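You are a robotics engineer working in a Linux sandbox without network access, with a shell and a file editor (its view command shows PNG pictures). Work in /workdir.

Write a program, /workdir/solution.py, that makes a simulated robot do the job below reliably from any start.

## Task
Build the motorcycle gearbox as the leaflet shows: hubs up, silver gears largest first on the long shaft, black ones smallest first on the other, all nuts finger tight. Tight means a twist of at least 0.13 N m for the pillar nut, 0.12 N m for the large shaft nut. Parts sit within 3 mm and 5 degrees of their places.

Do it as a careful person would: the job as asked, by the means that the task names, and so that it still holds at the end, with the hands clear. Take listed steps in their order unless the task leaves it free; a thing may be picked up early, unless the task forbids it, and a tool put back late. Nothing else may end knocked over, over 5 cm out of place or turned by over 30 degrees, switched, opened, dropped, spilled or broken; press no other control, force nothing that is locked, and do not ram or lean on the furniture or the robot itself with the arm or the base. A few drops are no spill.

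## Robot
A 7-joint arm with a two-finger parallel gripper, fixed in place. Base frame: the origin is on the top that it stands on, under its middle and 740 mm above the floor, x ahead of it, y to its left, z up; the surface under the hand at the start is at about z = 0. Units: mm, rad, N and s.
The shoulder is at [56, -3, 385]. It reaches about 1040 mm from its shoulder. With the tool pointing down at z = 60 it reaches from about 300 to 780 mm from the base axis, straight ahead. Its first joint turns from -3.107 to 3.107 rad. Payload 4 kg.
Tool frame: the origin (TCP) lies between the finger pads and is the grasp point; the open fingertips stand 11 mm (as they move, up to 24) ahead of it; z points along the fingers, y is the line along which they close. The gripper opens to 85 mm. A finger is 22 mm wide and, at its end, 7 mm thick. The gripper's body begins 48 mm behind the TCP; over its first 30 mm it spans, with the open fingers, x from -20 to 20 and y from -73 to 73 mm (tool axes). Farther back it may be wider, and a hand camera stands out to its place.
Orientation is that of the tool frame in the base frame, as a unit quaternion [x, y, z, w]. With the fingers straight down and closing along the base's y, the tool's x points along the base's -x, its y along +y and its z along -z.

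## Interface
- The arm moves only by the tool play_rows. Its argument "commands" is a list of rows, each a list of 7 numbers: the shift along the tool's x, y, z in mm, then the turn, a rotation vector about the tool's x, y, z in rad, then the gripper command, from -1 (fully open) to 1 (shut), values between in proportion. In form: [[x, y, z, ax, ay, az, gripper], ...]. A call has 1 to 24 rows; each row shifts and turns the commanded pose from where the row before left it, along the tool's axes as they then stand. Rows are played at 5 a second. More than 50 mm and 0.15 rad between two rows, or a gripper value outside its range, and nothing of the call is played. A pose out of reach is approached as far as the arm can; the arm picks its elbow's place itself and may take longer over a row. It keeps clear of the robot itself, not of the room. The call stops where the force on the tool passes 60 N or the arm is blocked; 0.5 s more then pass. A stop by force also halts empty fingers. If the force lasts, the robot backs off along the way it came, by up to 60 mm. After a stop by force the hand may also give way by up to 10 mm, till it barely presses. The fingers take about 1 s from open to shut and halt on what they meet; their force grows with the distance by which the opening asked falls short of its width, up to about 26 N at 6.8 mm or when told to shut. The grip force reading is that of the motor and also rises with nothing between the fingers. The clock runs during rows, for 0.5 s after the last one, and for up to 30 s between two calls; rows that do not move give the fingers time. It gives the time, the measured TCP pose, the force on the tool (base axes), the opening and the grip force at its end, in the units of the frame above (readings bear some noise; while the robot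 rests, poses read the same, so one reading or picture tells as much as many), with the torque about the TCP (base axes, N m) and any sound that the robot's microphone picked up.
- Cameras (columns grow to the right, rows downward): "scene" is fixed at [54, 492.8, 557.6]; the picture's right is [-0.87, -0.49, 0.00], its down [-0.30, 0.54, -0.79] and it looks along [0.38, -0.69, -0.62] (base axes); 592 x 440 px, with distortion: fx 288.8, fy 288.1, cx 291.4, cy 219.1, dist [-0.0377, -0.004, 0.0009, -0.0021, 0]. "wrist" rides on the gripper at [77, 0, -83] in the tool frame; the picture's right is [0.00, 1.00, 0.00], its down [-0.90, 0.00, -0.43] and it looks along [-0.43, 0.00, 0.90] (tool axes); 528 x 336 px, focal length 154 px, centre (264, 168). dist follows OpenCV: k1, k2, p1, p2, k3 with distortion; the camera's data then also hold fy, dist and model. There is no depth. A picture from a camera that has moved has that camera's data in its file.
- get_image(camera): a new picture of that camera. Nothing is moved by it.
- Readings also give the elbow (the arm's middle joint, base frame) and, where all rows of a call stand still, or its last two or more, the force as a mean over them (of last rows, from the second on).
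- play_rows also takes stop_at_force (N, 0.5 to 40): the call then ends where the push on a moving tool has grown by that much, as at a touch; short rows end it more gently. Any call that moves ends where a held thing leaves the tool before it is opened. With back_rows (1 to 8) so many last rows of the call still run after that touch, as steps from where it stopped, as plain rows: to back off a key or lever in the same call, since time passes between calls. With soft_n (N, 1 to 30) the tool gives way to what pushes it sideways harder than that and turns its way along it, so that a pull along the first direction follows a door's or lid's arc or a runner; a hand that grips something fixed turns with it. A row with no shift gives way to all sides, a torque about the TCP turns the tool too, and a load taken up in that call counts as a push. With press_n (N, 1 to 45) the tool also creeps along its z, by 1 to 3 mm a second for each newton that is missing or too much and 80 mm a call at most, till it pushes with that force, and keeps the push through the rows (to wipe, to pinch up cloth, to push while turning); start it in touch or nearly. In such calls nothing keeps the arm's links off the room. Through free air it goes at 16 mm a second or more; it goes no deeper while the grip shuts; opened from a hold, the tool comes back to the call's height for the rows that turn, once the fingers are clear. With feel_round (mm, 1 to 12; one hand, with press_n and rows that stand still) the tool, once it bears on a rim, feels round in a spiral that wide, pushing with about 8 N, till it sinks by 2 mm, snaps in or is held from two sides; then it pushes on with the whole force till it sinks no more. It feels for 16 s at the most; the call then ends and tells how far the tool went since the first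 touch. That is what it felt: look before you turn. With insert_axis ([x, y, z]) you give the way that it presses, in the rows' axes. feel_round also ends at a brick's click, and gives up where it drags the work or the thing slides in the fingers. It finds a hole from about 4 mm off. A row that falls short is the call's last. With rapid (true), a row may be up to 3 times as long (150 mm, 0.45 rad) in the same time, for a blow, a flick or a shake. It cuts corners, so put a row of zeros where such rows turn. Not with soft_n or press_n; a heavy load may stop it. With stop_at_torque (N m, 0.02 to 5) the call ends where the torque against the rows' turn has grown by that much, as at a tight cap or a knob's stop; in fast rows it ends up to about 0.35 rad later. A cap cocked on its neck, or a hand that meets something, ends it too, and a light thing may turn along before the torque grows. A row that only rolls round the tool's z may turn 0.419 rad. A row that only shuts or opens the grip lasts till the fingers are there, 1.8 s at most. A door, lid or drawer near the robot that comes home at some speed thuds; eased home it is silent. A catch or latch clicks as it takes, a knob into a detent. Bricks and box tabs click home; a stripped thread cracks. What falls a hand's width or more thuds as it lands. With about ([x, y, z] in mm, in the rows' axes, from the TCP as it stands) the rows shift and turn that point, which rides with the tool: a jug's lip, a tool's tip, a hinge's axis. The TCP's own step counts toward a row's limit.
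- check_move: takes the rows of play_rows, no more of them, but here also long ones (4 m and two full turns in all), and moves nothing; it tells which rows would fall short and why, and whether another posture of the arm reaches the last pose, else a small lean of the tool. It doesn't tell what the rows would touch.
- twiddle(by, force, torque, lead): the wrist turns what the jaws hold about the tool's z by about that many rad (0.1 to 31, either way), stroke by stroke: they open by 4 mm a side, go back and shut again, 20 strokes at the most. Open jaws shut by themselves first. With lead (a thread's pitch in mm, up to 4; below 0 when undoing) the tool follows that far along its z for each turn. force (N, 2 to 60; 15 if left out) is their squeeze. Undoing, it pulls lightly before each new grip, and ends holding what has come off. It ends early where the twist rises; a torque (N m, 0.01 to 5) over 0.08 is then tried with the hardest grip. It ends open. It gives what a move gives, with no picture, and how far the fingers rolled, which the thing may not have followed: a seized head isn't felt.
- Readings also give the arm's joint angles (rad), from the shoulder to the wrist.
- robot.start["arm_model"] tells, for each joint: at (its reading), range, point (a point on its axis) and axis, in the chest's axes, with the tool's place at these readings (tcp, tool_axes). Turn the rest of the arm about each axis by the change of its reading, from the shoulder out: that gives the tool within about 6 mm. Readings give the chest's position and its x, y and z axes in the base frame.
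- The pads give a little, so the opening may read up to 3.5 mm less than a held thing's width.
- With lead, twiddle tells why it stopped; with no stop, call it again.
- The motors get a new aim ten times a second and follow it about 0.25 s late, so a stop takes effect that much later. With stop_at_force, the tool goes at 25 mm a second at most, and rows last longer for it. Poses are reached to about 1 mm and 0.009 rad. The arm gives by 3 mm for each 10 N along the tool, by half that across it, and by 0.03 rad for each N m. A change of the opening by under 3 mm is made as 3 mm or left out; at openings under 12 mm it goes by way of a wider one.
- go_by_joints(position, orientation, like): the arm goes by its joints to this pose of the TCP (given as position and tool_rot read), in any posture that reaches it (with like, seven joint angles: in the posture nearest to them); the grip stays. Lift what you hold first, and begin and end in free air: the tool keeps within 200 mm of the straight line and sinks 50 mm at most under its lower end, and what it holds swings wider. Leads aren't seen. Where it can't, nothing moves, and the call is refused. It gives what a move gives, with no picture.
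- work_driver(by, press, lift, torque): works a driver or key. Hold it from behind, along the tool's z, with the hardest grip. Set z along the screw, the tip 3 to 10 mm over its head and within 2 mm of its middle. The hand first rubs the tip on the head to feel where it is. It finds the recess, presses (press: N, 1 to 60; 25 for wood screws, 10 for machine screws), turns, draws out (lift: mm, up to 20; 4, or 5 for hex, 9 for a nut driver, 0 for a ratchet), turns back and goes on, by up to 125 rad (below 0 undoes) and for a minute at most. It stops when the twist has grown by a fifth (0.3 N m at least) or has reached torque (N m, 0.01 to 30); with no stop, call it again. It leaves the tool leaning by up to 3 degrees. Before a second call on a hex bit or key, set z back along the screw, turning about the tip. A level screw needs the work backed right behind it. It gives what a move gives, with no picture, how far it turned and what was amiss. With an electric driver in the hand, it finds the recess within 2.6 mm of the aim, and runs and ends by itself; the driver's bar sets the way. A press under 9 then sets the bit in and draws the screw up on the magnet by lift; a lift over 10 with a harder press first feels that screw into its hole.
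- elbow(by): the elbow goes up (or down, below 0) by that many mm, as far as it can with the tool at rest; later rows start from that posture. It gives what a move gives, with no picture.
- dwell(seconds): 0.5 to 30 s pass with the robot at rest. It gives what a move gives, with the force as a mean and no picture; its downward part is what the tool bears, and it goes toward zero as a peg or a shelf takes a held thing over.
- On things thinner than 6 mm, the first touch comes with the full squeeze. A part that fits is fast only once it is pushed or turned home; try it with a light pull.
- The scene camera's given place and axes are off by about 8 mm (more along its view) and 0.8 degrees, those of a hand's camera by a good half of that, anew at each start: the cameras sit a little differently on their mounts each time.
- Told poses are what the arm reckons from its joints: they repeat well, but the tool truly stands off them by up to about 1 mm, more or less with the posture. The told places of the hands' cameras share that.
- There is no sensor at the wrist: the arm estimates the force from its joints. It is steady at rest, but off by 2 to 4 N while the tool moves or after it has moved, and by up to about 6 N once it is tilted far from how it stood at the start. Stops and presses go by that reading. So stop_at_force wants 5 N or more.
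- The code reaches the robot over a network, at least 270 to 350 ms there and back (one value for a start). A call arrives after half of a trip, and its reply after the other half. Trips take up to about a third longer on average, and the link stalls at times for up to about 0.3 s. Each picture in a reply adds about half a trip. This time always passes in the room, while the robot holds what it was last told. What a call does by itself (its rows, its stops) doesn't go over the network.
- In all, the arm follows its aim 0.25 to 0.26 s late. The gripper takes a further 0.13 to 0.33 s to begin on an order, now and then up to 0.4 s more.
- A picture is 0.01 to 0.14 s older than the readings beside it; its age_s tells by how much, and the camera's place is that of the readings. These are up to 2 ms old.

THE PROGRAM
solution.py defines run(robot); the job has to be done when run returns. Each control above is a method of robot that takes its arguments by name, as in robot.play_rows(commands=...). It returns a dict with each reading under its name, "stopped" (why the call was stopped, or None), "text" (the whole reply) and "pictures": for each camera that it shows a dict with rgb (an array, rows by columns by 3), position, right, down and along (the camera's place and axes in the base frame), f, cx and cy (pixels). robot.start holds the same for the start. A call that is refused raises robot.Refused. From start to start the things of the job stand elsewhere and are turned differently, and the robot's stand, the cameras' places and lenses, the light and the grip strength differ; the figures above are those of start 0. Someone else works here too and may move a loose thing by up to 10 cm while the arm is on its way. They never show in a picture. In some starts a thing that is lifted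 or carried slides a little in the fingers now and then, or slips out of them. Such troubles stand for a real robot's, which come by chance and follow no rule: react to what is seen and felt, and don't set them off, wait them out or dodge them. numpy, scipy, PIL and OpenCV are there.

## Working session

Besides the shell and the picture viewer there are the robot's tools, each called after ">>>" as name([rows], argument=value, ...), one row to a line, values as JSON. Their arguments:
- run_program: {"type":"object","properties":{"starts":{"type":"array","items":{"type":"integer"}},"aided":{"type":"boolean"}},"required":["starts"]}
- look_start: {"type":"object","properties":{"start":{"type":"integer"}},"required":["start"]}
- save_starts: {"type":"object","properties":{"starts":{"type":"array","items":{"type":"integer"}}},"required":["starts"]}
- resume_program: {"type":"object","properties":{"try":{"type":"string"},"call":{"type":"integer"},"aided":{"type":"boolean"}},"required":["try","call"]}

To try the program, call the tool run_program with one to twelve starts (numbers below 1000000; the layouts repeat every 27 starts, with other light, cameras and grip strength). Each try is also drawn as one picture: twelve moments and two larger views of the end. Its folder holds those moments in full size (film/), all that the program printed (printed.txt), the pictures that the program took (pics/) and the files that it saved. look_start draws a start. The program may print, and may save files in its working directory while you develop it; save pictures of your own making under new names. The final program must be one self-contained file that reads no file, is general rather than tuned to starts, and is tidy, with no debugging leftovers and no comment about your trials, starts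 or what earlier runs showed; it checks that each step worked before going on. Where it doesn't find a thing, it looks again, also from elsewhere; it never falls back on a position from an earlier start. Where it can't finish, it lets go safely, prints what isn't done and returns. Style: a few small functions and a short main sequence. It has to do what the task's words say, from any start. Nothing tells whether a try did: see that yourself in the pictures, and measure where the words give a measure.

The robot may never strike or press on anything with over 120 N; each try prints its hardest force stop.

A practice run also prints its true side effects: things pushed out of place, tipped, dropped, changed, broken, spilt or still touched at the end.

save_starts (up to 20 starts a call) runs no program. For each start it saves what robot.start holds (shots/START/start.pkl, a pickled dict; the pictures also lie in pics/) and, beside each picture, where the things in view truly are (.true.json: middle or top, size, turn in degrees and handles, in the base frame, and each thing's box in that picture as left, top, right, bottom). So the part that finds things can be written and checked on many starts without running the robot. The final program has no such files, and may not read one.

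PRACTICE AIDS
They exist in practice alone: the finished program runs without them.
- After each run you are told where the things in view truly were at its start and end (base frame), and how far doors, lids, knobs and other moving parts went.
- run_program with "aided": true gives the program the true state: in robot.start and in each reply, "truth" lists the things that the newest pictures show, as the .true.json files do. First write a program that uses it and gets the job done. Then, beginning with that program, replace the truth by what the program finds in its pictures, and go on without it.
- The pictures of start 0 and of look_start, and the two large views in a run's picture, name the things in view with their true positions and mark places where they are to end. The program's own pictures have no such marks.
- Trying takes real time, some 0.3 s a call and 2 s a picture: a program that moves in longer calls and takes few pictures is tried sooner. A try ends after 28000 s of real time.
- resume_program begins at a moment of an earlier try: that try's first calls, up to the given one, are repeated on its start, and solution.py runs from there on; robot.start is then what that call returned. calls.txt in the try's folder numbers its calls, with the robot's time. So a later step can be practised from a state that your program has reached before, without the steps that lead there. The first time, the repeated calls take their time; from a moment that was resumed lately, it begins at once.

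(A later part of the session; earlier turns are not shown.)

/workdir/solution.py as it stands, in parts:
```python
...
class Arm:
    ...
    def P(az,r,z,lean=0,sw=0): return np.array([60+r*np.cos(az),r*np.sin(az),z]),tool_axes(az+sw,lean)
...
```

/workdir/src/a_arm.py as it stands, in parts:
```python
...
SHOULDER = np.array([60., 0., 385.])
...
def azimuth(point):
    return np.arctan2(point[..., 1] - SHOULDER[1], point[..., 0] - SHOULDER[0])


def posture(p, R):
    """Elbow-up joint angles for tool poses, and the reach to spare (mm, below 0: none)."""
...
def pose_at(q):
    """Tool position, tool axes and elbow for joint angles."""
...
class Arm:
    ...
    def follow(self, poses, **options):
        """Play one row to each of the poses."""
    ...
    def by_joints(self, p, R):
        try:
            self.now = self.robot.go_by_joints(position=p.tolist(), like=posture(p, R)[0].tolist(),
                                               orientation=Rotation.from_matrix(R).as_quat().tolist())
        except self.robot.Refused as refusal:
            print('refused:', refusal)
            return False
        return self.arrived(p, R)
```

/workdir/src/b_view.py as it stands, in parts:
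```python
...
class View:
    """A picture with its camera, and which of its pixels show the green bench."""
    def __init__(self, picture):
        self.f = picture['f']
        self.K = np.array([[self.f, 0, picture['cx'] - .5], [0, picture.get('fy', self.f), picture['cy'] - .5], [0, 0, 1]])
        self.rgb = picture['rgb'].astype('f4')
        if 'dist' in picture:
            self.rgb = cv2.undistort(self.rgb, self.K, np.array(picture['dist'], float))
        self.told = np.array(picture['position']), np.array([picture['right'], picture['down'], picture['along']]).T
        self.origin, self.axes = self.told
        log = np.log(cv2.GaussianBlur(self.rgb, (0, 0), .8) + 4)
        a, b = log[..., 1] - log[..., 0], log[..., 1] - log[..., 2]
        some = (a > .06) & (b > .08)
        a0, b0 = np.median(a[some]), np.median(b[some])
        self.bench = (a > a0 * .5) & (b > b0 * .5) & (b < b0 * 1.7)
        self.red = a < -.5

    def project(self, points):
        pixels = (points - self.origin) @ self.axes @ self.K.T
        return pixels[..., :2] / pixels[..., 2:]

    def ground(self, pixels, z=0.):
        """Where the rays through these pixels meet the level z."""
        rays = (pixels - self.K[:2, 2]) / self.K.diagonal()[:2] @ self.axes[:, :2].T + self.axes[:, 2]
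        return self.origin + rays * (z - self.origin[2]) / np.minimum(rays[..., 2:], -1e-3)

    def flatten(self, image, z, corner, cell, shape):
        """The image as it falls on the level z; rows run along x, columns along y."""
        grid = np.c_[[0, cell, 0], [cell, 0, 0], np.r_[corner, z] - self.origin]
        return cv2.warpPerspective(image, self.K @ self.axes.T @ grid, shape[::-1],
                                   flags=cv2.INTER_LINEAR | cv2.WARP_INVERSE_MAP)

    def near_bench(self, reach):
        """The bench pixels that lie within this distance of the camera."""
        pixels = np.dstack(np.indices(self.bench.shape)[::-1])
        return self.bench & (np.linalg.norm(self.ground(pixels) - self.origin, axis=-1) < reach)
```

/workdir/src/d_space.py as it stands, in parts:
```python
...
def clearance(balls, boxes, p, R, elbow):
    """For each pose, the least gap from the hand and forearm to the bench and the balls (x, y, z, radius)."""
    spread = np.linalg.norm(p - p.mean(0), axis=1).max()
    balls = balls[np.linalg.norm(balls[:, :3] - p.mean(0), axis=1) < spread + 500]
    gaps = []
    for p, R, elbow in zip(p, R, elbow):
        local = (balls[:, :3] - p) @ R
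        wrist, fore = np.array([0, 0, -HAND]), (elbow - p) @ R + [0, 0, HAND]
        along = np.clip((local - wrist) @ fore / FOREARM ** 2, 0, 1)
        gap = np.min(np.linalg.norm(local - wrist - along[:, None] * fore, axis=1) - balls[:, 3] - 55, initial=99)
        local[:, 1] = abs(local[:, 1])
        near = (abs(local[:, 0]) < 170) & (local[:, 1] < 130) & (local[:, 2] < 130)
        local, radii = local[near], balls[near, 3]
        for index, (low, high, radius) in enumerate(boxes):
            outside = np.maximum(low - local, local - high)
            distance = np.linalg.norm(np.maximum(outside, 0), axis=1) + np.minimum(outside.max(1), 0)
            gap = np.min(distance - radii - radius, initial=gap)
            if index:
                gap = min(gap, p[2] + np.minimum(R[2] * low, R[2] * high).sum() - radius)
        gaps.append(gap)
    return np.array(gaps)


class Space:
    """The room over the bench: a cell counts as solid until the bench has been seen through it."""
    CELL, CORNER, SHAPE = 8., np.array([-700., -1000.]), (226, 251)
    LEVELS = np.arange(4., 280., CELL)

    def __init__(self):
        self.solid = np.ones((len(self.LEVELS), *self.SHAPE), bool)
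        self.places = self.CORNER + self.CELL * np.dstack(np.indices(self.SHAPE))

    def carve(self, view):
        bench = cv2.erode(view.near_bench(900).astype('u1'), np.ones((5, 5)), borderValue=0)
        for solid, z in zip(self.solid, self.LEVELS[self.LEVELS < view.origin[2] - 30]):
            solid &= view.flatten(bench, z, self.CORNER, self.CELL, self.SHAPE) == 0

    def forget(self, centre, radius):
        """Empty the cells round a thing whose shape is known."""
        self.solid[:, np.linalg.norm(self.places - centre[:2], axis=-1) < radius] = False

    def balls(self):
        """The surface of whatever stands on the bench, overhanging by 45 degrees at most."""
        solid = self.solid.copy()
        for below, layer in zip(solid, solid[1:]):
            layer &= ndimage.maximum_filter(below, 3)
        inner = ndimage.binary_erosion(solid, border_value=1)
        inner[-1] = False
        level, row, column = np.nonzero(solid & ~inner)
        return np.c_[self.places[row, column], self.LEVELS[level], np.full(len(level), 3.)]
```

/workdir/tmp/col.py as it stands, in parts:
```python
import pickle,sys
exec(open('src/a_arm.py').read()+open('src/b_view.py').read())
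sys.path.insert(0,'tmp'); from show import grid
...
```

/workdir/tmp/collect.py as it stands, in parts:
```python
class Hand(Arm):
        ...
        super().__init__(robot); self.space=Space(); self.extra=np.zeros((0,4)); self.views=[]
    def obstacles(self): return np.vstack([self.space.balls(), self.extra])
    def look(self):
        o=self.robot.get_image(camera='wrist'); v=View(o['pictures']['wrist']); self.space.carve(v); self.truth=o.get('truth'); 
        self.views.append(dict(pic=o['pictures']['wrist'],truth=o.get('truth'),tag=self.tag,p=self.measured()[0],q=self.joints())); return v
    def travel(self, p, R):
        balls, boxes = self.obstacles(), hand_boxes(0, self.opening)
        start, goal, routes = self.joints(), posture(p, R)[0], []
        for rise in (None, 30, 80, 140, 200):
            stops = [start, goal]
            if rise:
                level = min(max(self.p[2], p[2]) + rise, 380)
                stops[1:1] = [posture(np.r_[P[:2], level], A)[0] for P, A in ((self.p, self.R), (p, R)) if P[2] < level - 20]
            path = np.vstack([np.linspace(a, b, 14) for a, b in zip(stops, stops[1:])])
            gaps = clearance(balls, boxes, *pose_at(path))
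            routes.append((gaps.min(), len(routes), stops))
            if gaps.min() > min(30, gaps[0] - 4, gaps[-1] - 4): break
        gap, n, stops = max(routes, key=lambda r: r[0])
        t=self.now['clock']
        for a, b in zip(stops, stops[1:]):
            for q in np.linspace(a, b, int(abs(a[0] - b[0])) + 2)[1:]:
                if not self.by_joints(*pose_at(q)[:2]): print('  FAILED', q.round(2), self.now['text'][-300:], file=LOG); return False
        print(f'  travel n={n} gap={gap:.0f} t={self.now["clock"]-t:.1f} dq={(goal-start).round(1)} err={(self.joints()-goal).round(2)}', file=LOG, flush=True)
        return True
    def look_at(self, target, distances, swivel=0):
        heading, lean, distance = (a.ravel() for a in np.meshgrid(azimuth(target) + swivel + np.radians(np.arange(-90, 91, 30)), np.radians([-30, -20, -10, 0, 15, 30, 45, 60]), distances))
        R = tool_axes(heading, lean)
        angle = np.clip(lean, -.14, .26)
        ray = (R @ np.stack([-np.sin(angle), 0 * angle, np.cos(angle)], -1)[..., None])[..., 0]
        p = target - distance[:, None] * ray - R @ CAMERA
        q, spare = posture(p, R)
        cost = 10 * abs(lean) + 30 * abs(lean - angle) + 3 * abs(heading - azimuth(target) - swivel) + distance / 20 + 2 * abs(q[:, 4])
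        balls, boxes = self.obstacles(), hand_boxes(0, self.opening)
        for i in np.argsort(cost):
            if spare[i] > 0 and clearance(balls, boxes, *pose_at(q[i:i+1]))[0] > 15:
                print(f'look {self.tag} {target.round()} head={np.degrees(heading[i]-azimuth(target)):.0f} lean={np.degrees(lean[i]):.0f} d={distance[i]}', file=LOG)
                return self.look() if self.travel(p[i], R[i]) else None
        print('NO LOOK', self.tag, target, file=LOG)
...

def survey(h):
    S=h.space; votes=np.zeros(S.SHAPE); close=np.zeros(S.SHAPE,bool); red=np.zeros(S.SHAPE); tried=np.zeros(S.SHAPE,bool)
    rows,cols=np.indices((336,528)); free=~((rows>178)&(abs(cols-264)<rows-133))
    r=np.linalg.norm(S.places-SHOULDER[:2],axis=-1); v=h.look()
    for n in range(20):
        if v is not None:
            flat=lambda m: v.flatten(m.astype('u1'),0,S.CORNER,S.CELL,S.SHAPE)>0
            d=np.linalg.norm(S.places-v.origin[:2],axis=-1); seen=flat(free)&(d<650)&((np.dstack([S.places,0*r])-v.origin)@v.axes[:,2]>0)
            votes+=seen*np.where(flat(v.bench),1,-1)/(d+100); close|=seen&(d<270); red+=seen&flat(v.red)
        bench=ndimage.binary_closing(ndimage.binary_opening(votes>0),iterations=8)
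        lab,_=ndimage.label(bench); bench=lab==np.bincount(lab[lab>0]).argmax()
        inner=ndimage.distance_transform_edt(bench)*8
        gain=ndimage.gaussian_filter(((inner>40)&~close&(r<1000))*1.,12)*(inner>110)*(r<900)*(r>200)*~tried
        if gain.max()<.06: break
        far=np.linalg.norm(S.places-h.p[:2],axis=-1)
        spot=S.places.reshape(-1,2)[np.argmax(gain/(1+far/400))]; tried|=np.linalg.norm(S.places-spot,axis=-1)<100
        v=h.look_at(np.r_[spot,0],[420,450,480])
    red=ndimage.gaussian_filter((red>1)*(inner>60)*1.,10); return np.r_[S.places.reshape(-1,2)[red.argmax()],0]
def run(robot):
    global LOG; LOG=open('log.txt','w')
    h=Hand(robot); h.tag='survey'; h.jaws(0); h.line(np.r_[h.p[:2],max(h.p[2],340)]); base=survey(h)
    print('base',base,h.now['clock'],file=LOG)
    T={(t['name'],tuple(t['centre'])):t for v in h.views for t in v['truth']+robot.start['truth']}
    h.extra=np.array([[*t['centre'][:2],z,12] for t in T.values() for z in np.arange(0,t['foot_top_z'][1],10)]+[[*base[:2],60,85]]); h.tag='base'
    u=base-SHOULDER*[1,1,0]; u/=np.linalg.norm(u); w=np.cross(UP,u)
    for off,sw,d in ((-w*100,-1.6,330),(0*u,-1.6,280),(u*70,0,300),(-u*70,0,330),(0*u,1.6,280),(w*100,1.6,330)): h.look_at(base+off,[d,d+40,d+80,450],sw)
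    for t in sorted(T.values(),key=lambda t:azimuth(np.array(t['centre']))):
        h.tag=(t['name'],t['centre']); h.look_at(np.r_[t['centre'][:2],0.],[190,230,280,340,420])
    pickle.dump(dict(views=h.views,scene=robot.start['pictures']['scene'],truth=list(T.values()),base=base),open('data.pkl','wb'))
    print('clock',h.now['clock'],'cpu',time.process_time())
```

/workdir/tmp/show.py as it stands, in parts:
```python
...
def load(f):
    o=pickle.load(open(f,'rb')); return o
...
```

View /workdir/tmp/a.png

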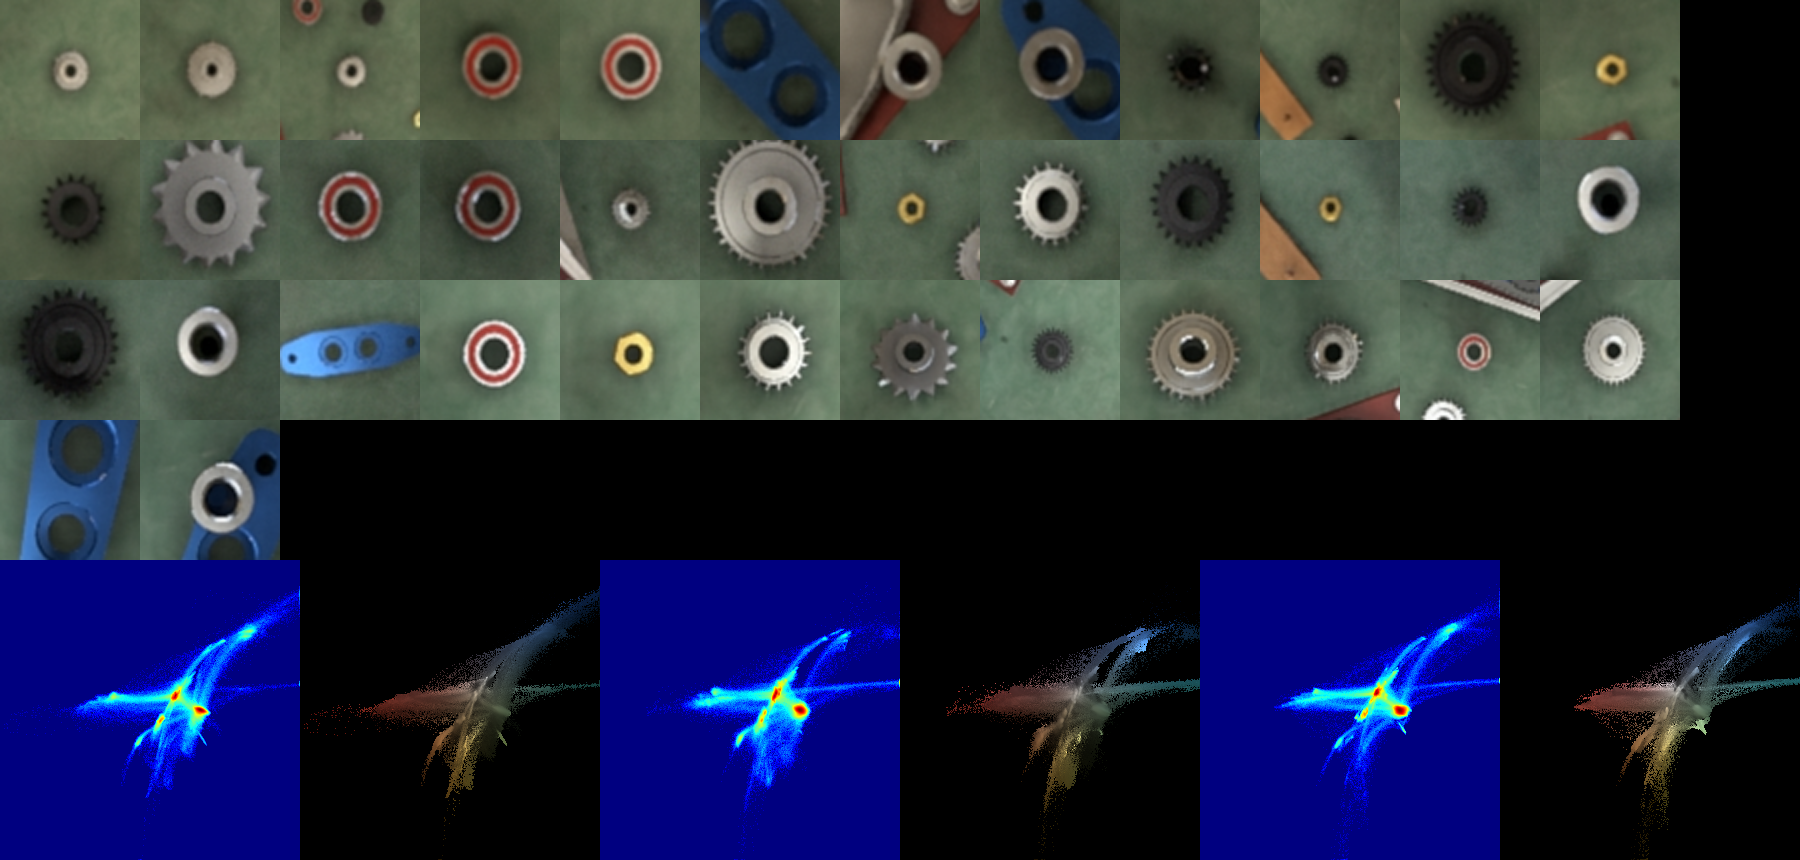

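```bash
cd /workdir; python - <<'E'
s=open('src/b_view.py').read()
a=s.index("        log = np.log("); b=s.index("    def project")
s=s[:a]+'''        log = np.log(cv2.GaussianBlur(self.rgb, (0, 0), .7) + 4)
        tint = log[..., 1:2] - log[..., ::2]
        green = np.median(tint[(tint > .05).all(-1)], 0)
        for _ in range(3):
            green = np.median(tint[np.linalg.norm(tint - green, axis=-1) < .1], 0)
        self.tint = tint - green
        self.bench = np.linalg.norm(self.tint, axis=-1) < .11
        self.red = (self.tint[..., 0] < -.45) & (self.tint[..., 1] < 0)

'''+s[b:]
open('src/b_view.py','w').write(s)
s=open('src/d_space.py').read()
s=s[:s.index('class Space')]+'''class Space:
    """The room over the bench: a cell counts as solid until the bench has been seen through it."""
    CELL, CORNER, SHAPE = 8., np.array([-700., -1000.]), (226, 251)
    LEVELS = np.arange(4., 280., CELL)

    def __init__(self):
        self.solid = np.ones((len(self.LEVELS), *self.SHAPE), bool)
        self.places = self.CORNER + self.CELL * np.dstack(np.indices(self.SHAPE))
        self.votes = np.zeros(self.SHAPE)
        self.seen_from = np.full(self.SHAPE, np.inf)

    def away(self, point):
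        return np.linalg.norm(self.places - point[:2], axis=-1)

    def carve(self, view):
        def flat(mask, z=0.):
            return view.flatten(mask.astype('u1'), z, self.CORNER, self.CELL, self.SHAPE) > 0
        seen = flat(view.within(800))
        self.votes += seen * np.where(flat(view.bench), 1, -1) / (self.away(view.origin) + 100)
        self.seen_from[seen] = np.minimum(self.seen_from, self.away(view.origin))[seen]
        through = ndimage.binary_erosion(view.bench & view.within(900), np.ones((5, 5)))
        for solid, z in zip(self.solid, self.LEVELS[self.LEVELS < view.origin[2] - 30]):
            solid &= ~flat(through, z)

    def forget(self, centre, radius):
        """Empty the cells round a thing whose shape is known."""
        self.solid[:, self.away(centre) < radius] = False

    def inland(self):
        """How far each place lies inside the outline of the bench."""
        green = ndimage.binary_opening(self.votes > 0, iterations=4)
        outline = cv2.convexHull(np.argwhere(green)[:, ::-1].astype('i4'))
        inside = cv2.fillConvexPoly(np.zeros(self.SHAPE, 'u1'), outline, 1)
        return self.CELL * ndimage.distance_transform_edt(inside)

    def balls(self):
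        """The surface of whatever stands on the bench, overhanging by 45 degrees at most."""
        solid = self.solid.copy()
        solid[0] &= self.inland() > 40
        for below, layer in zip(solid, solid[1:]):
            layer &= ndimage.maximum_filter(below, 3)
        level, row, column = np.nonzero(solid & ~ndimage.binary_erosion(solid))
        return np.c_[self.places[row, column], self.LEVELS[level], np.full(len(level), 3.)]

'''
s=s.replace("gap = np.min(np.linalg.norm(local - wrist - along[:, None] * fore, axis=1) - balls[:, 3] - 55, initial=99)","beside = np.linalg.norm(local - wrist - along[:, None] * fore, axis=1) - balls[:, 3] - 55\n        gap = np.min(beside[balls[:, 2] < 300], initial=99)")
open('src/d_space.py','w').write(s)
s=open('src/b_view.py').read()
s=s[:s.index("    def near_bench")]+'''    def within(self, reach):
        """The pixels, clear of the fingers, that meet the bench's level this near to the camera."""
        rows, columns = np.indices(self.bench.shape)
        fingers = (rows > 178) & (abs(columns - self.K[0, 2]) < rows - 125)
        return ~fingers & (np.linalg.norm(self.ground(np.dstack([columns, rows])) - self.origin, axis=-1) < reach)

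'''
open('src/b_view.py','w').write(s)
s=open('tmp/collect.py').read()
s=s.replace("return np.vstack([self.space.balls(), self.extra])","return np.vstack([self.space.balls(), self.extra, [[-55,165,z,35] for z in range(100,1000,25)], [[60,0,z,55] for z in range(100,440,25)]])")
s=s.replace("if not self.by_joints(*pose_at(q)[:2]):","if not self.swing(q):")
s=s.replace("    def look_at(",'''    def swing(self, q):
        p,R,_=pose_at(q)
        if self.by_joints(p,R): return True
        if self.now['stopped']: return False
        a=posture(self.p,self.R)[0]; P,A,_=pose_at(np.linspace(a,q,400))
        step=np.maximum(np.linalg.norm(np.diff(P,axis=0),axis=1)/40,Rotation.from_matrix(A[:-1].swapaxes(1,2)@A[1:]).magnitude()/.12).cumsum()
        idx=np.r_[np.searchsorted(step,np.arange(1,step[-1])),399]; print('  by rows',len(idx),file=LOG)
        return all(self.follow(zip(P[idx[i:i+24]],A[idx[i:i+24]])) for i in range(0,len(idx),24))
    def look_at(''')
s=s.replace("+ 2 * abs(q[:, 4])","+ 2 * abs(q[:, 4]) + 20*np.maximum(q[:,0]-1.4,0) + 20*np.maximum(-q[:,1],0)")
a=s.index('def survey'); b=s.index('def run(')
s=s[:a]+'''def survey(h):
    S=h.space; tried=np.zeros(S.SHAPE,bool); r=S.away(SHOULDER); h.look()
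    for n in range(20):
        inner=S.inland()
        gain=ndimage.gaussian_filter(((inner>60)&(S.seen_from>210)&(r<1000)&(r>130))*1.,11)*(inner>120)*(r<900)*(r>260)*(abs(azimuth(S.places))<2.1)*~tried
        if gain.max()<.12: break
        spot=S.places.reshape(-1,2)[np.argmax(gain/(1+S.away(h.p)/400))]; tried|=S.away(spot)<100
        h.look_at(np.r_[spot,0],[420,450,480])
    red=0
    for v in h.views:
        v=View(v['pic']); red=red+v.flatten((v.red&v.within(650)).astype('u1'),0,S.CORNER,S.CELL,S.SHAPE)
    red=ndimage.gaussian_filter(np.minimum(red,8)*(red>2)*(S.inland()>60)*1.,10); return np.r_[S.places.reshape(-1,2)[red.argmax()],0]
'''+s[b:]
s=s.replace("    h.extra=np.array(","    [h.space.forget(np.array(t['centre']),t['size'][0]/2+16) for t in T.values()]; h.space.forget(base,140)\n    h.extra=np.array(")
s=s.replace("+[[*base[:2],60,85]])","+[[*base[:2],50,100]])")
open('tmp/collect.py','w').write(s)
s=open('src/a_arm.py').read()
s=s.replace("""        except self.robot.Refused as refusal:
            print('refused:', refusal)
""","""        except self.robot.Refused:
""")
open('src/a_arm.py','w').write(s)
E
cat src/a_arm.py src/b_view.py src/d_space.py tmp/collect.py > solution.py; python - <<'E'
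import pickle
exec(open('/workdir/solution.py').read())
for s in (103,112,122):
    d=pickle.load(open(f'/workdir/runs/013_start{s}/data.pkl','rb')); S=Space()
    for v in d['views'][:1]: S.carve(View(v['pic']))
    print(S.inland().max(), len(S.balls()))
for s in range(30):
    o=pickle.load(open(f'/workdir/shots/{s}/start.pkl','rb')); S=Space(); v=View(o['pictures']['wrist']); S.carve(v); print(s,round(S.inland().max()),v.bench.mean().round(2),end=' | ')
E
```

```text
291.20439557122074 38957
280.0 39007
304.0 42377
0 286 0.3 | 1 268 0.36 | 2 336 0.4 | 3 256 0.25 | 4 290 0.36 | 5 344 0.48 | 6 224 0.32 | 7 286 0.34 | 8 248 0.36 | 9 297 0.36 | 10 193 0.29 | 11 276 0.41 | 12 256 0.33 | 13 296 0.38 | 14 320 0.27 | 15 296 0.33 | 16 272 0.29 | 17 287 0.35 | 18 294 0.4 | 19 272 0.33 | 20 297 0.42 | 21 209 0.3 | 22 296 0.41 | 23 272 0.41 | 24 248 0.33 | 25 270 0.3 | 26 294 0.3 | 27 296 0.37 | 28 299 0.35 | 29 320 0.34 | 
```

```bash
cd /workdir; ls; ls src tmp runs; cat src/a_arm.py
```

```text
pics
runs
shots
solution.py
src
start0
tmp
runs:
002_start1
004_start13
005_start40
006_start13
006_start67
006_start94
007_start13
008_start67
009_start67
010_start67
011_start67
012_start67
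013_start103
013_start112
013_start122
014_start109
014_start122
015_start109
015_start122
016_start109
016_start122
017_start122

src:
a_arm.py
b_view.py
d_space.py

tmp:
a.png
b.png
cal.py
cal13.npy
cal2.py
cal3.py
cal4.py
cal67.npy
cal94.npy
col.py
collect.py
dense.py
exp9.py
geo.py
k13.npy
k67.npy
k94.npy
kin.py
lay.py
lib0.py
m0.png
m18.png
m9.png
meas.py
mont.py
short.py
show.py
t1.py
tab.py
v.py
import cv2
import numpy as np
from scipy import ndimage
from scipy.optimize import least_squares
from scipy.spatial.transform import Rotation

UP = np.array([0., 0., 1.])


class Trouble(Exception):
    """Something that keeps the job from going on."""


# ---------------------------------------------------------------- the arm

SHOULDER = np.array([60., 0., 385.])
UPPER_ARM, FOREARM, HAND = 420.8, 314.4, 309.6
SPAN = (248., 728.)         # usable distances from shoulder to wrist
TIP = 24.                   # nearly shut fingertips stand this far ahead of the TCP
CAMERA = np.array([77., 0., -83.])


def turn(axes, *angles):
    """Rotation matrices from intrinsic Euler angles, which may be arrays."""
    angles = np.stack(np.broadcast_arrays(*angles), -1)
    matrices = Rotation.from_euler(axes, angles.reshape(-1, len(axes))).as_matrix()
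    return matrices.reshape(angles.shape[:-1] + (3, 3))


def tool_axes(heading, lean):
    """The tool pointing down with its camera toward `heading`, and leaning that way by `lean`."""
    return turn('ZXY', heading, np.pi, lean)


def azimuth(point):
    return np.arctan2(point[..., 1] - SHOULDER[1], point[..., 0] - SHOULDER[0])


def posture(p, R):
    """Elbow-up joint angles for tool poses, and the reach to spare (mm, below 0: none)."""
    wrist = p - HAND * R[..., 2] - SHOULDER
    span = np.linalg.norm(wrist, axis=-1)
    bend = np.arccos((np.clip(span, *SPAN) ** 2 - UPPER_ARM ** 2 - FOREARM ** 2) / (2 * UPPER_ARM * FOREARM))
    swing = azimuth(wrist + SHOULDER)
    pitch = np.arccos(wrist[..., 2] / span) - np.arctan2(FOREARM * np.sin(bend), UPPER_ARM + FOREARM * np.cos(bend))
    M = turn('ZY', swing, pitch + bend).swapaxes(-1, -2) @ R * [-1, -1, 1]
    side = np.where(M[..., 0, 2] < 0, -1, 1)
    q5 = -np.arctan2(side * M[..., 1, 2], side * M[..., 0, 2])
    q6 = side * np.arccos(np.clip(M[..., 2, 2], -1, 1))
    q7 = -np.arctan2(side * M[..., 2, 1], -side * M[..., 2, 0])
    spare = np.min([span - SPAN[0], SPAN[1] - span, 100 * (1.95 - abs(q6)), 100 * (2.6 - abs(q7))], 0)
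    return np.stack([swing, pitch, 0 * swing, bend, q5, q6, q7], -1), spare


def pose_at(q):
    """Tool position, tool axes and elbow for joint angles."""
    upper = turn('ZYZ', q[..., 0], q[..., 1], -q[..., 2])
    fore = upper @ turn('YZ', q[..., 3], -q[..., 4])
    R = fore @ turn('YZ', q[..., 5], np.pi - q[..., 6])
    elbow = SHOULDER + UPPER_ARM * upper[..., 2]
    return elbow + FOREARM * fore[..., 2] + HAND * R[..., 2], R, elbow


class Arm:
    """The robot's controls in the base frame. Keeps the commanded pose (p, R), which rows start from."""

    def __init__(self, robot):
        self.robot, self.now, self.opening = robot, robot.start, 85.
        self.p, self.R = self.measured()

    def measured(self):
        return np.array(self.now['position']), Rotation.from_quat(self.now['tool_rot']).as_matrix()

    def joints(self):
        return np.array(self.now['joint angles'])

    def width(self):
        return self.now['gripper_width']

    def arrived(self, p, R):
        """Note where a call meant to end; False if it ended early."""
        done = not self.now['stopped'] and np.linalg.norm(self.measured()[0] - p) < 3
        self.p, self.R = (p, R) if done else self.measured()
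        return done

    def follow(self, poses, **options):
        """Play one row to each of the poses."""
        rows, (p, R) = [], (self.p, self.R)
        for next_p, next_R in poses:
            rotation = Rotation.from_matrix(R.T @ next_R).as_rotvec()
            rows.append([*map(float, R.T @ (next_p - p)), *map(float, rotation), 1 - self.opening / 42.5])
            p, R = next_p, next_R
        self.now = self.robot.play_rows(commands=rows, **options)
        return self.arrived(p, R)

    def line(self, goal, **options):
        """Move straight, without turning."""
        count = int(np.linalg.norm(goal - self.p) / 40) + 1
        return self.follow([(p, self.R) for p in np.linspace(self.p, goal, count + 1)[1:]], **options)

    def jaws(self, opening):
        self.opening = float(np.clip(opening, 0, 85))
        self.follow([(self.p, self.R)])

    def by_joints(self, p, R):
        try:
            self.now = self.robot.go_by_joints(position=p.tolist(), like=posture(p, R)[0].tolist(),
                                               orientation=Rotation.from_matrix(R).as_quat().tolist())
        except self.robot.Refused:
            return False
        return self.arrived(p, R)
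```

```bash
cd /workdir; cat src/b_view.py src/d_space.py tmp/collect.py
```

```text
# ---------------------------------------------------------------- pictures

class View:
    """A picture with its camera, and which of its pixels show the green bench."""

    def __init__(self, picture):
        self.f = picture['f']
        self.K = np.array([[self.f, 0, picture['cx'] - .5], [0, picture.get('fy', self.f), picture['cy'] - .5], [0, 0, 1]])
        self.rgb = picture['rgb'].astype('f4')
        if 'dist' in picture:
            self.rgb = cv2.undistort(self.rgb, self.K, np.array(picture['dist'], float))
        self.told = np.array(picture['position']), np.array([picture['right'], picture['down'], picture['along']]).T
        self.origin, self.axes = self.told
        log = np.log(cv2.GaussianBlur(self.rgb, (0, 0), .7) + 4)
        tint = log[..., 1:2] - log[..., ::2]
        green = np.median(tint[(tint > .05).all(-1)], 0)
        for _ in range(3):
            green = np.median(tint[np.linalg.norm(tint - green, axis=-1) < .1], 0)
        self.tint = tint - green
        self.bench = np.linalg.norm(self.tint, axis=-1) < .11
        self.red = (self.tint[..., 0] < -.45) & (self.tint[..., 1] < 0)

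    def project(self, points):
        pixels = (points - self.origin) @ self.axes @ self.K.T
        return pixels[..., :2] / pixels[..., 2:]

    def ground(self, pixels, z=0.):
        """Where the rays through these pixels meet the level z."""
        rays = (pixels - self.K[:2, 2]) / self.K.diagonal()[:2] @ self.axes[:, :2].T + self.axes[:, 2]
        return self.origin + rays * (z - self.origin[2]) / np.minimum(rays[..., 2:], -1e-3)

    def flatten(self, image, z, corner, cell, shape):
        """The image as it falls on the level z; rows run along x, columns along y."""
        grid = np.c_[[0, cell, 0], [cell, 0, 0], np.r_[corner, z] - self.origin]
        return cv2.warpPerspective(image, self.K @ self.axes.T @ grid, shape[::-1],
                                   flags=cv2.INTER_LINEAR | cv2.WARP_INVERSE_MAP)

    def within(self, reach):
        """The pixels, clear of the fingers, that meet the bench's level this near to the camera."""
        rows, columns = np.indices(self.bench.shape)
        fingers = (rows > 178) & (abs(columns - self.K[0, 2]) < rows - 125)
        return ~fingers & (np.linalg.norm(self.ground(np.dstack([columns, rows])) - self.origin, axis=-1) < reach)


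# ---------------------------------------------------------------- keeping clear

def tip_ahead(opening):
    return np.interp(opening, [26, 45, 62, 85], [TIP, 21.8, 18.3, 11])


def hand_boxes(shut, wide):
    """The hand, with the jaws anywhere between two openings, as rounded boxes (low, high, radius; mirrored in y)."""
    tip, inner, outer = tip_ahead(shut), shut / 2, wide / 2
    return [((-11, inner, tip - 38), (11, outer + 7, tip), 0),
            ((-16, inner + 2, -80), (16, min(outer + 29, 71), tip - 40), 3),
            ((-18, -40, -80), (18, 40, -50), 2),
            ((-14, -14, -325), (14, 14, -105), 32),
            ((-57, -20, -120), (-33, 20, -80), 4),
            ((66, -15, -115), (100, 15, -80), 6),
            ((35, -46, -162), (80, 46, -140), 6)]


def clearance(balls, boxes, p, R, elbow):
    """For each pose, the least gap from the hand and forearm to the bench and the balls (x, y, z, radius)."""
    spread = np.linalg.norm(p - p.mean(0), axis=1).max()
    balls = balls[np.linalg.norm(balls[:, :3] - p.mean(0), axis=1) < spread + 500]
    gaps = []
    for p, R, elbow in zip(p, R, elbow):
        local = (balls[:, :3] - p) @ R
        wrist, fore = np.array([0, 0, -HAND]), (elbow - p) @ R + [0, 0, HAND]
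        along = np.clip((local - wrist) @ fore / FOREARM ** 2, 0, 1)
        beside = np.linalg.norm(local - wrist - along[:, None] * fore, axis=1) - balls[:, 3] - 55
        gap = np.min(beside[balls[:, 2] < 300], initial=99)
        local[:, 1] = abs(local[:, 1])
        near = (abs(local[:, 0]) < 170) & (local[:, 1] < 130) & (local[:, 2] < 130)
        local, radii = local[near], balls[near, 3]
        for index, (low, high, radius) in enumerate(boxes):
            outside = np.maximum(low - local, local - high)
            distance = np.linalg.norm(np.maximum(outside, 0), axis=1) + np.minimum(outside.max(1), 0)
            gap = np.min(distance - radii - radius, initial=gap)
            if index:
                gap = min(gap, p[2] + np.minimum(R[2] * low, R[2] * high).sum() - radius)
        gaps.append(gap)
    return np.array(gaps)


class Space:
    """The room over the bench: a cell counts as solid until the bench has been seen through it."""
    CELL, CORNER, SHAPE = 8., np.array([-700., -1000.]), (226, 251)
    LEVELS = np.arange(4., 280., CELL)

    def __init__(self):
        self.solid = np.ones((len(self.LEVELS), *self.SHAPE), bool)
        self.places = self.CORNER + self.CELL * np.dstack(np.indices(self.SHAPE))
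        self.votes = np.zeros(self.SHAPE)
        self.seen_from = np.full(self.SHAPE, np.inf)

    def away(self, point):
        return np.linalg.norm(self.places - point[:2], axis=-1)

    def carve(self, view):
        def flat(mask, z=0.):
            return view.flatten(mask.astype('u1'), z, self.CORNER, self.CELL, self.SHAPE) > 0
        seen = flat(view.within(800))
        self.votes += seen * np.where(flat(view.bench), 1, -1) / (self.away(view.origin) + 100)
        self.seen_from[seen] = np.minimum(self.seen_from, self.away(view.origin))[seen]
        through = ndimage.binary_erosion(view.bench & view.within(900), np.ones((5, 5)))
        for solid, z in zip(self.solid, self.LEVELS[self.LEVELS < view.origin[2] - 30]):
            solid &= ~flat(through, z)

    def forget(self, centre, radius):
        """Empty the cells round a thing whose shape is known."""
        self.solid[:, self.away(centre) < radius] = False

    def inland(self):
        """How far each place lies inside the outline of the bench."""
        green = ndimage.binary_opening(self.votes > 0, iterations=4)
        outline = cv2.convexHull(np.argwhere(green)[:, ::-1].astype('i4'))
        inside = cv2.fillConvexPoly(np.zeros(self.SHAPE, 'u1'), outline, 1)
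        return self.CELL * ndimage.distance_transform_edt(inside)

    def balls(self):
        """The surface of whatever stands on the bench, overhanging by 45 degrees at most."""
        solid = self.solid.copy()
        solid[0] &= self.inland() > 40
        for below, layer in zip(solid, solid[1:]):
            layer &= ndimage.maximum_filter(below, 3)
        level, row, column = np.nonzero(solid & ~ndimage.binary_erosion(solid))
        return np.c_[self.places[row, column], self.LEVELS[level], np.full(len(level), 3.)]


class Hand(Arm):
    def __init__(self, robot):
        super().__init__(robot); self.space=Space(); self.extra=np.zeros((0,4)); self.views=[]
    def obstacles(self): return np.vstack([self.space.balls(), self.extra, [[-55,165,z,35] for z in range(100,1000,25)], [[60,0,z,55] for z in range(100,440,25)]])
    def look(self):
        o=self.robot.get_image(camera='wrist'); v=View(o['pictures']['wrist']); self.space.carve(v); self.truth=o.get('truth'); 
        self.views.append(dict(pic=o['pictures']['wrist'],truth=o.get('truth'),tag=self.tag,p=self.measured()[0],q=self.joints())); return v
    def travel(self, p, R):
        balls, boxes = self.obstacles(), hand_boxes(0, self.opening)
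        start, goal, routes = self.joints(), posture(p, R)[0], []
        for rise in (None, 30, 80, 140, 200):
            stops = [start, goal]
            if rise:
                level = min(max(self.p[2], p[2]) + rise, 380)
                stops[1:1] = [posture(np.r_[P[:2], level], A)[0] for P, A in ((self.p, self.R), (p, R)) if P[2] < level - 20]
            path = np.vstack([np.linspace(a, b, 14) for a, b in zip(stops, stops[1:])])
            gaps = clearance(balls, boxes, *pose_at(path))
            routes.append((gaps.min(), len(routes), stops))
            if gaps.min() > min(30, gaps[0] - 4, gaps[-1] - 4): break
        gap, n, stops = max(routes, key=lambda r: r[0])
        t=self.now['clock']
        for a, b in zip(stops, stops[1:]):
            for q in np.linspace(a, b, int(abs(a[0] - b[0])) + 2)[1:]:
                if not self.swing(q): print('  FAILED', q.round(2), self.now['text'][-300:], file=LOG); return False
        print(f'  travel n={n} gap={gap:.0f} t={self.now["clock"]-t:.1f} dq={(goal-start).round(1)} err={(self.joints()-goal).round(2)}', file=LOG, flush=True)
        return True
    def swing(self, q):
        p,R,_=pose_at(q)
        if self.by_joints(p,R): return True
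        if self.now['stopped']: return False
        a=posture(self.p,self.R)[0]; P,A,_=pose_at(np.linspace(a,q,400))
        step=np.maximum(np.linalg.norm(np.diff(P,axis=0),axis=1)/40,Rotation.from_matrix(A[:-1].swapaxes(1,2)@A[1:]).magnitude()/.12).cumsum()
        idx=np.r_[np.searchsorted(step,np.arange(1,step[-1])),399]; print('  by rows',len(idx),file=LOG)
        return all(self.follow(zip(P[idx[i:i+24]],A[idx[i:i+24]])) for i in range(0,len(idx),24))
    def look_at(self, target, distances, swivel=0):
        heading, lean, distance = (a.ravel() for a in np.meshgrid(azimuth(target) + swivel + np.radians(np.arange(-90, 91, 30)), np.radians([-30, -20, -10, 0, 15, 30, 45, 60]), distances))
        R = tool_axes(heading, lean)
        angle = np.clip(lean, -.14, .26)
        ray = (R @ np.stack([-np.sin(angle), 0 * angle, np.cos(angle)], -1)[..., None])[..., 0]
        p = target - distance[:, None] * ray - R @ CAMERA
        q, spare = posture(p, R)
        cost = 10 * abs(lean) + 30 * abs(lean - angle) + 3 * abs(heading - azimuth(target) - swivel) + distance / 20 + 2 * abs(q[:, 4]) + 20*np.maximum(q[:,0]-1.4,0) + 20*np.maximum(-q[:,1],0)
        balls, boxes = self.obstacles(), hand_boxes(0, self.opening)
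        for i in np.argsort(cost):
            if spare[i] > 0 and clearance(balls, boxes, *pose_at(q[i:i+1]))[0] > 15:
                print(f'look {self.tag} {target.round()} head={np.degrees(heading[i]-azimuth(target)):.0f} lean={np.degrees(lean[i]):.0f} d={distance[i]}', file=LOG)
                return self.look() if self.travel(p[i], R[i]) else None
        print('NO LOOK', self.tag, target, file=LOG)
import pickle, time

def survey(h):
    S=h.space; tried=np.zeros(S.SHAPE,bool); r=S.away(SHOULDER); h.look()
    for n in range(20):
        inner=S.inland()
        gain=ndimage.gaussian_filter(((inner>60)&(S.seen_from>210)&(r<1000)&(r>130))*1.,11)*(inner>120)*(r<900)*(r>260)*(abs(azimuth(S.places))<2.1)*~tried
        if gain.max()<.12: break
        spot=S.places.reshape(-1,2)[np.argmax(gain/(1+S.away(h.p)/400))]; tried|=S.away(spot)<100
        h.look_at(np.r_[spot,0],[420,450,480])
    red=0
    for v in h.views:
        v=View(v['pic']); red=red+v.flatten((v.red&v.within(650)).astype('u1'),0,S.CORNER,S.CELL,S.SHAPE)
    red=ndimage.gaussian_filter(np.minimum(red,8)*(red>2)*(S.inland()>60)*1.,10); return np.r_[S.places.reshape(-1,2)[red.argmax()],0]
def run(robot):
    global LOG; LOG=open('log.txt','w')
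    h=Hand(robot); h.tag='survey'; h.jaws(0); h.line(np.r_[h.p[:2],max(h.p[2],340)]); base=survey(h)
    print('base',base,h.now['clock'],file=LOG)
    T={(t['name'],tuple(t['centre'])):t for v in h.views for t in v['truth']+robot.start['truth']}
    [h.space.forget(np.array(t['centre']),t['size'][0]/2+16) for t in T.values()]; h.space.forget(base,140)
    h.extra=np.array([[*t['centre'][:2],z,12] for t in T.values() for z in np.arange(0,t['foot_top_z'][1],10)]+[[*base[:2],50,100]]); h.tag='base'
    u=base-SHOULDER*[1,1,0]; u/=np.linalg.norm(u); w=np.cross(UP,u)
    for off,sw,d in ((-w*100,-1.6,330),(0*u,-1.6,280),(u*70,0,300),(-u*70,0,330),(0*u,1.6,280),(w*100,1.6,330)): h.look_at(base+off,[d,d+40,d+80,450],sw)
    for t in sorted(T.values(),key=lambda t:azimuth(np.array(t['centre']))):
        h.tag=(t['name'],t['centre']); h.look_at(np.r_[t['centre'][:2],0.],[190,230,280,340,420])
    pickle.dump(dict(views=h.views,scene=robot.start['pictures']['scene'],truth=list(T.values()),base=base),open('data.pkl','wb'))
    print('clock',h.now['clock'],'cpu',time.process_time())
```

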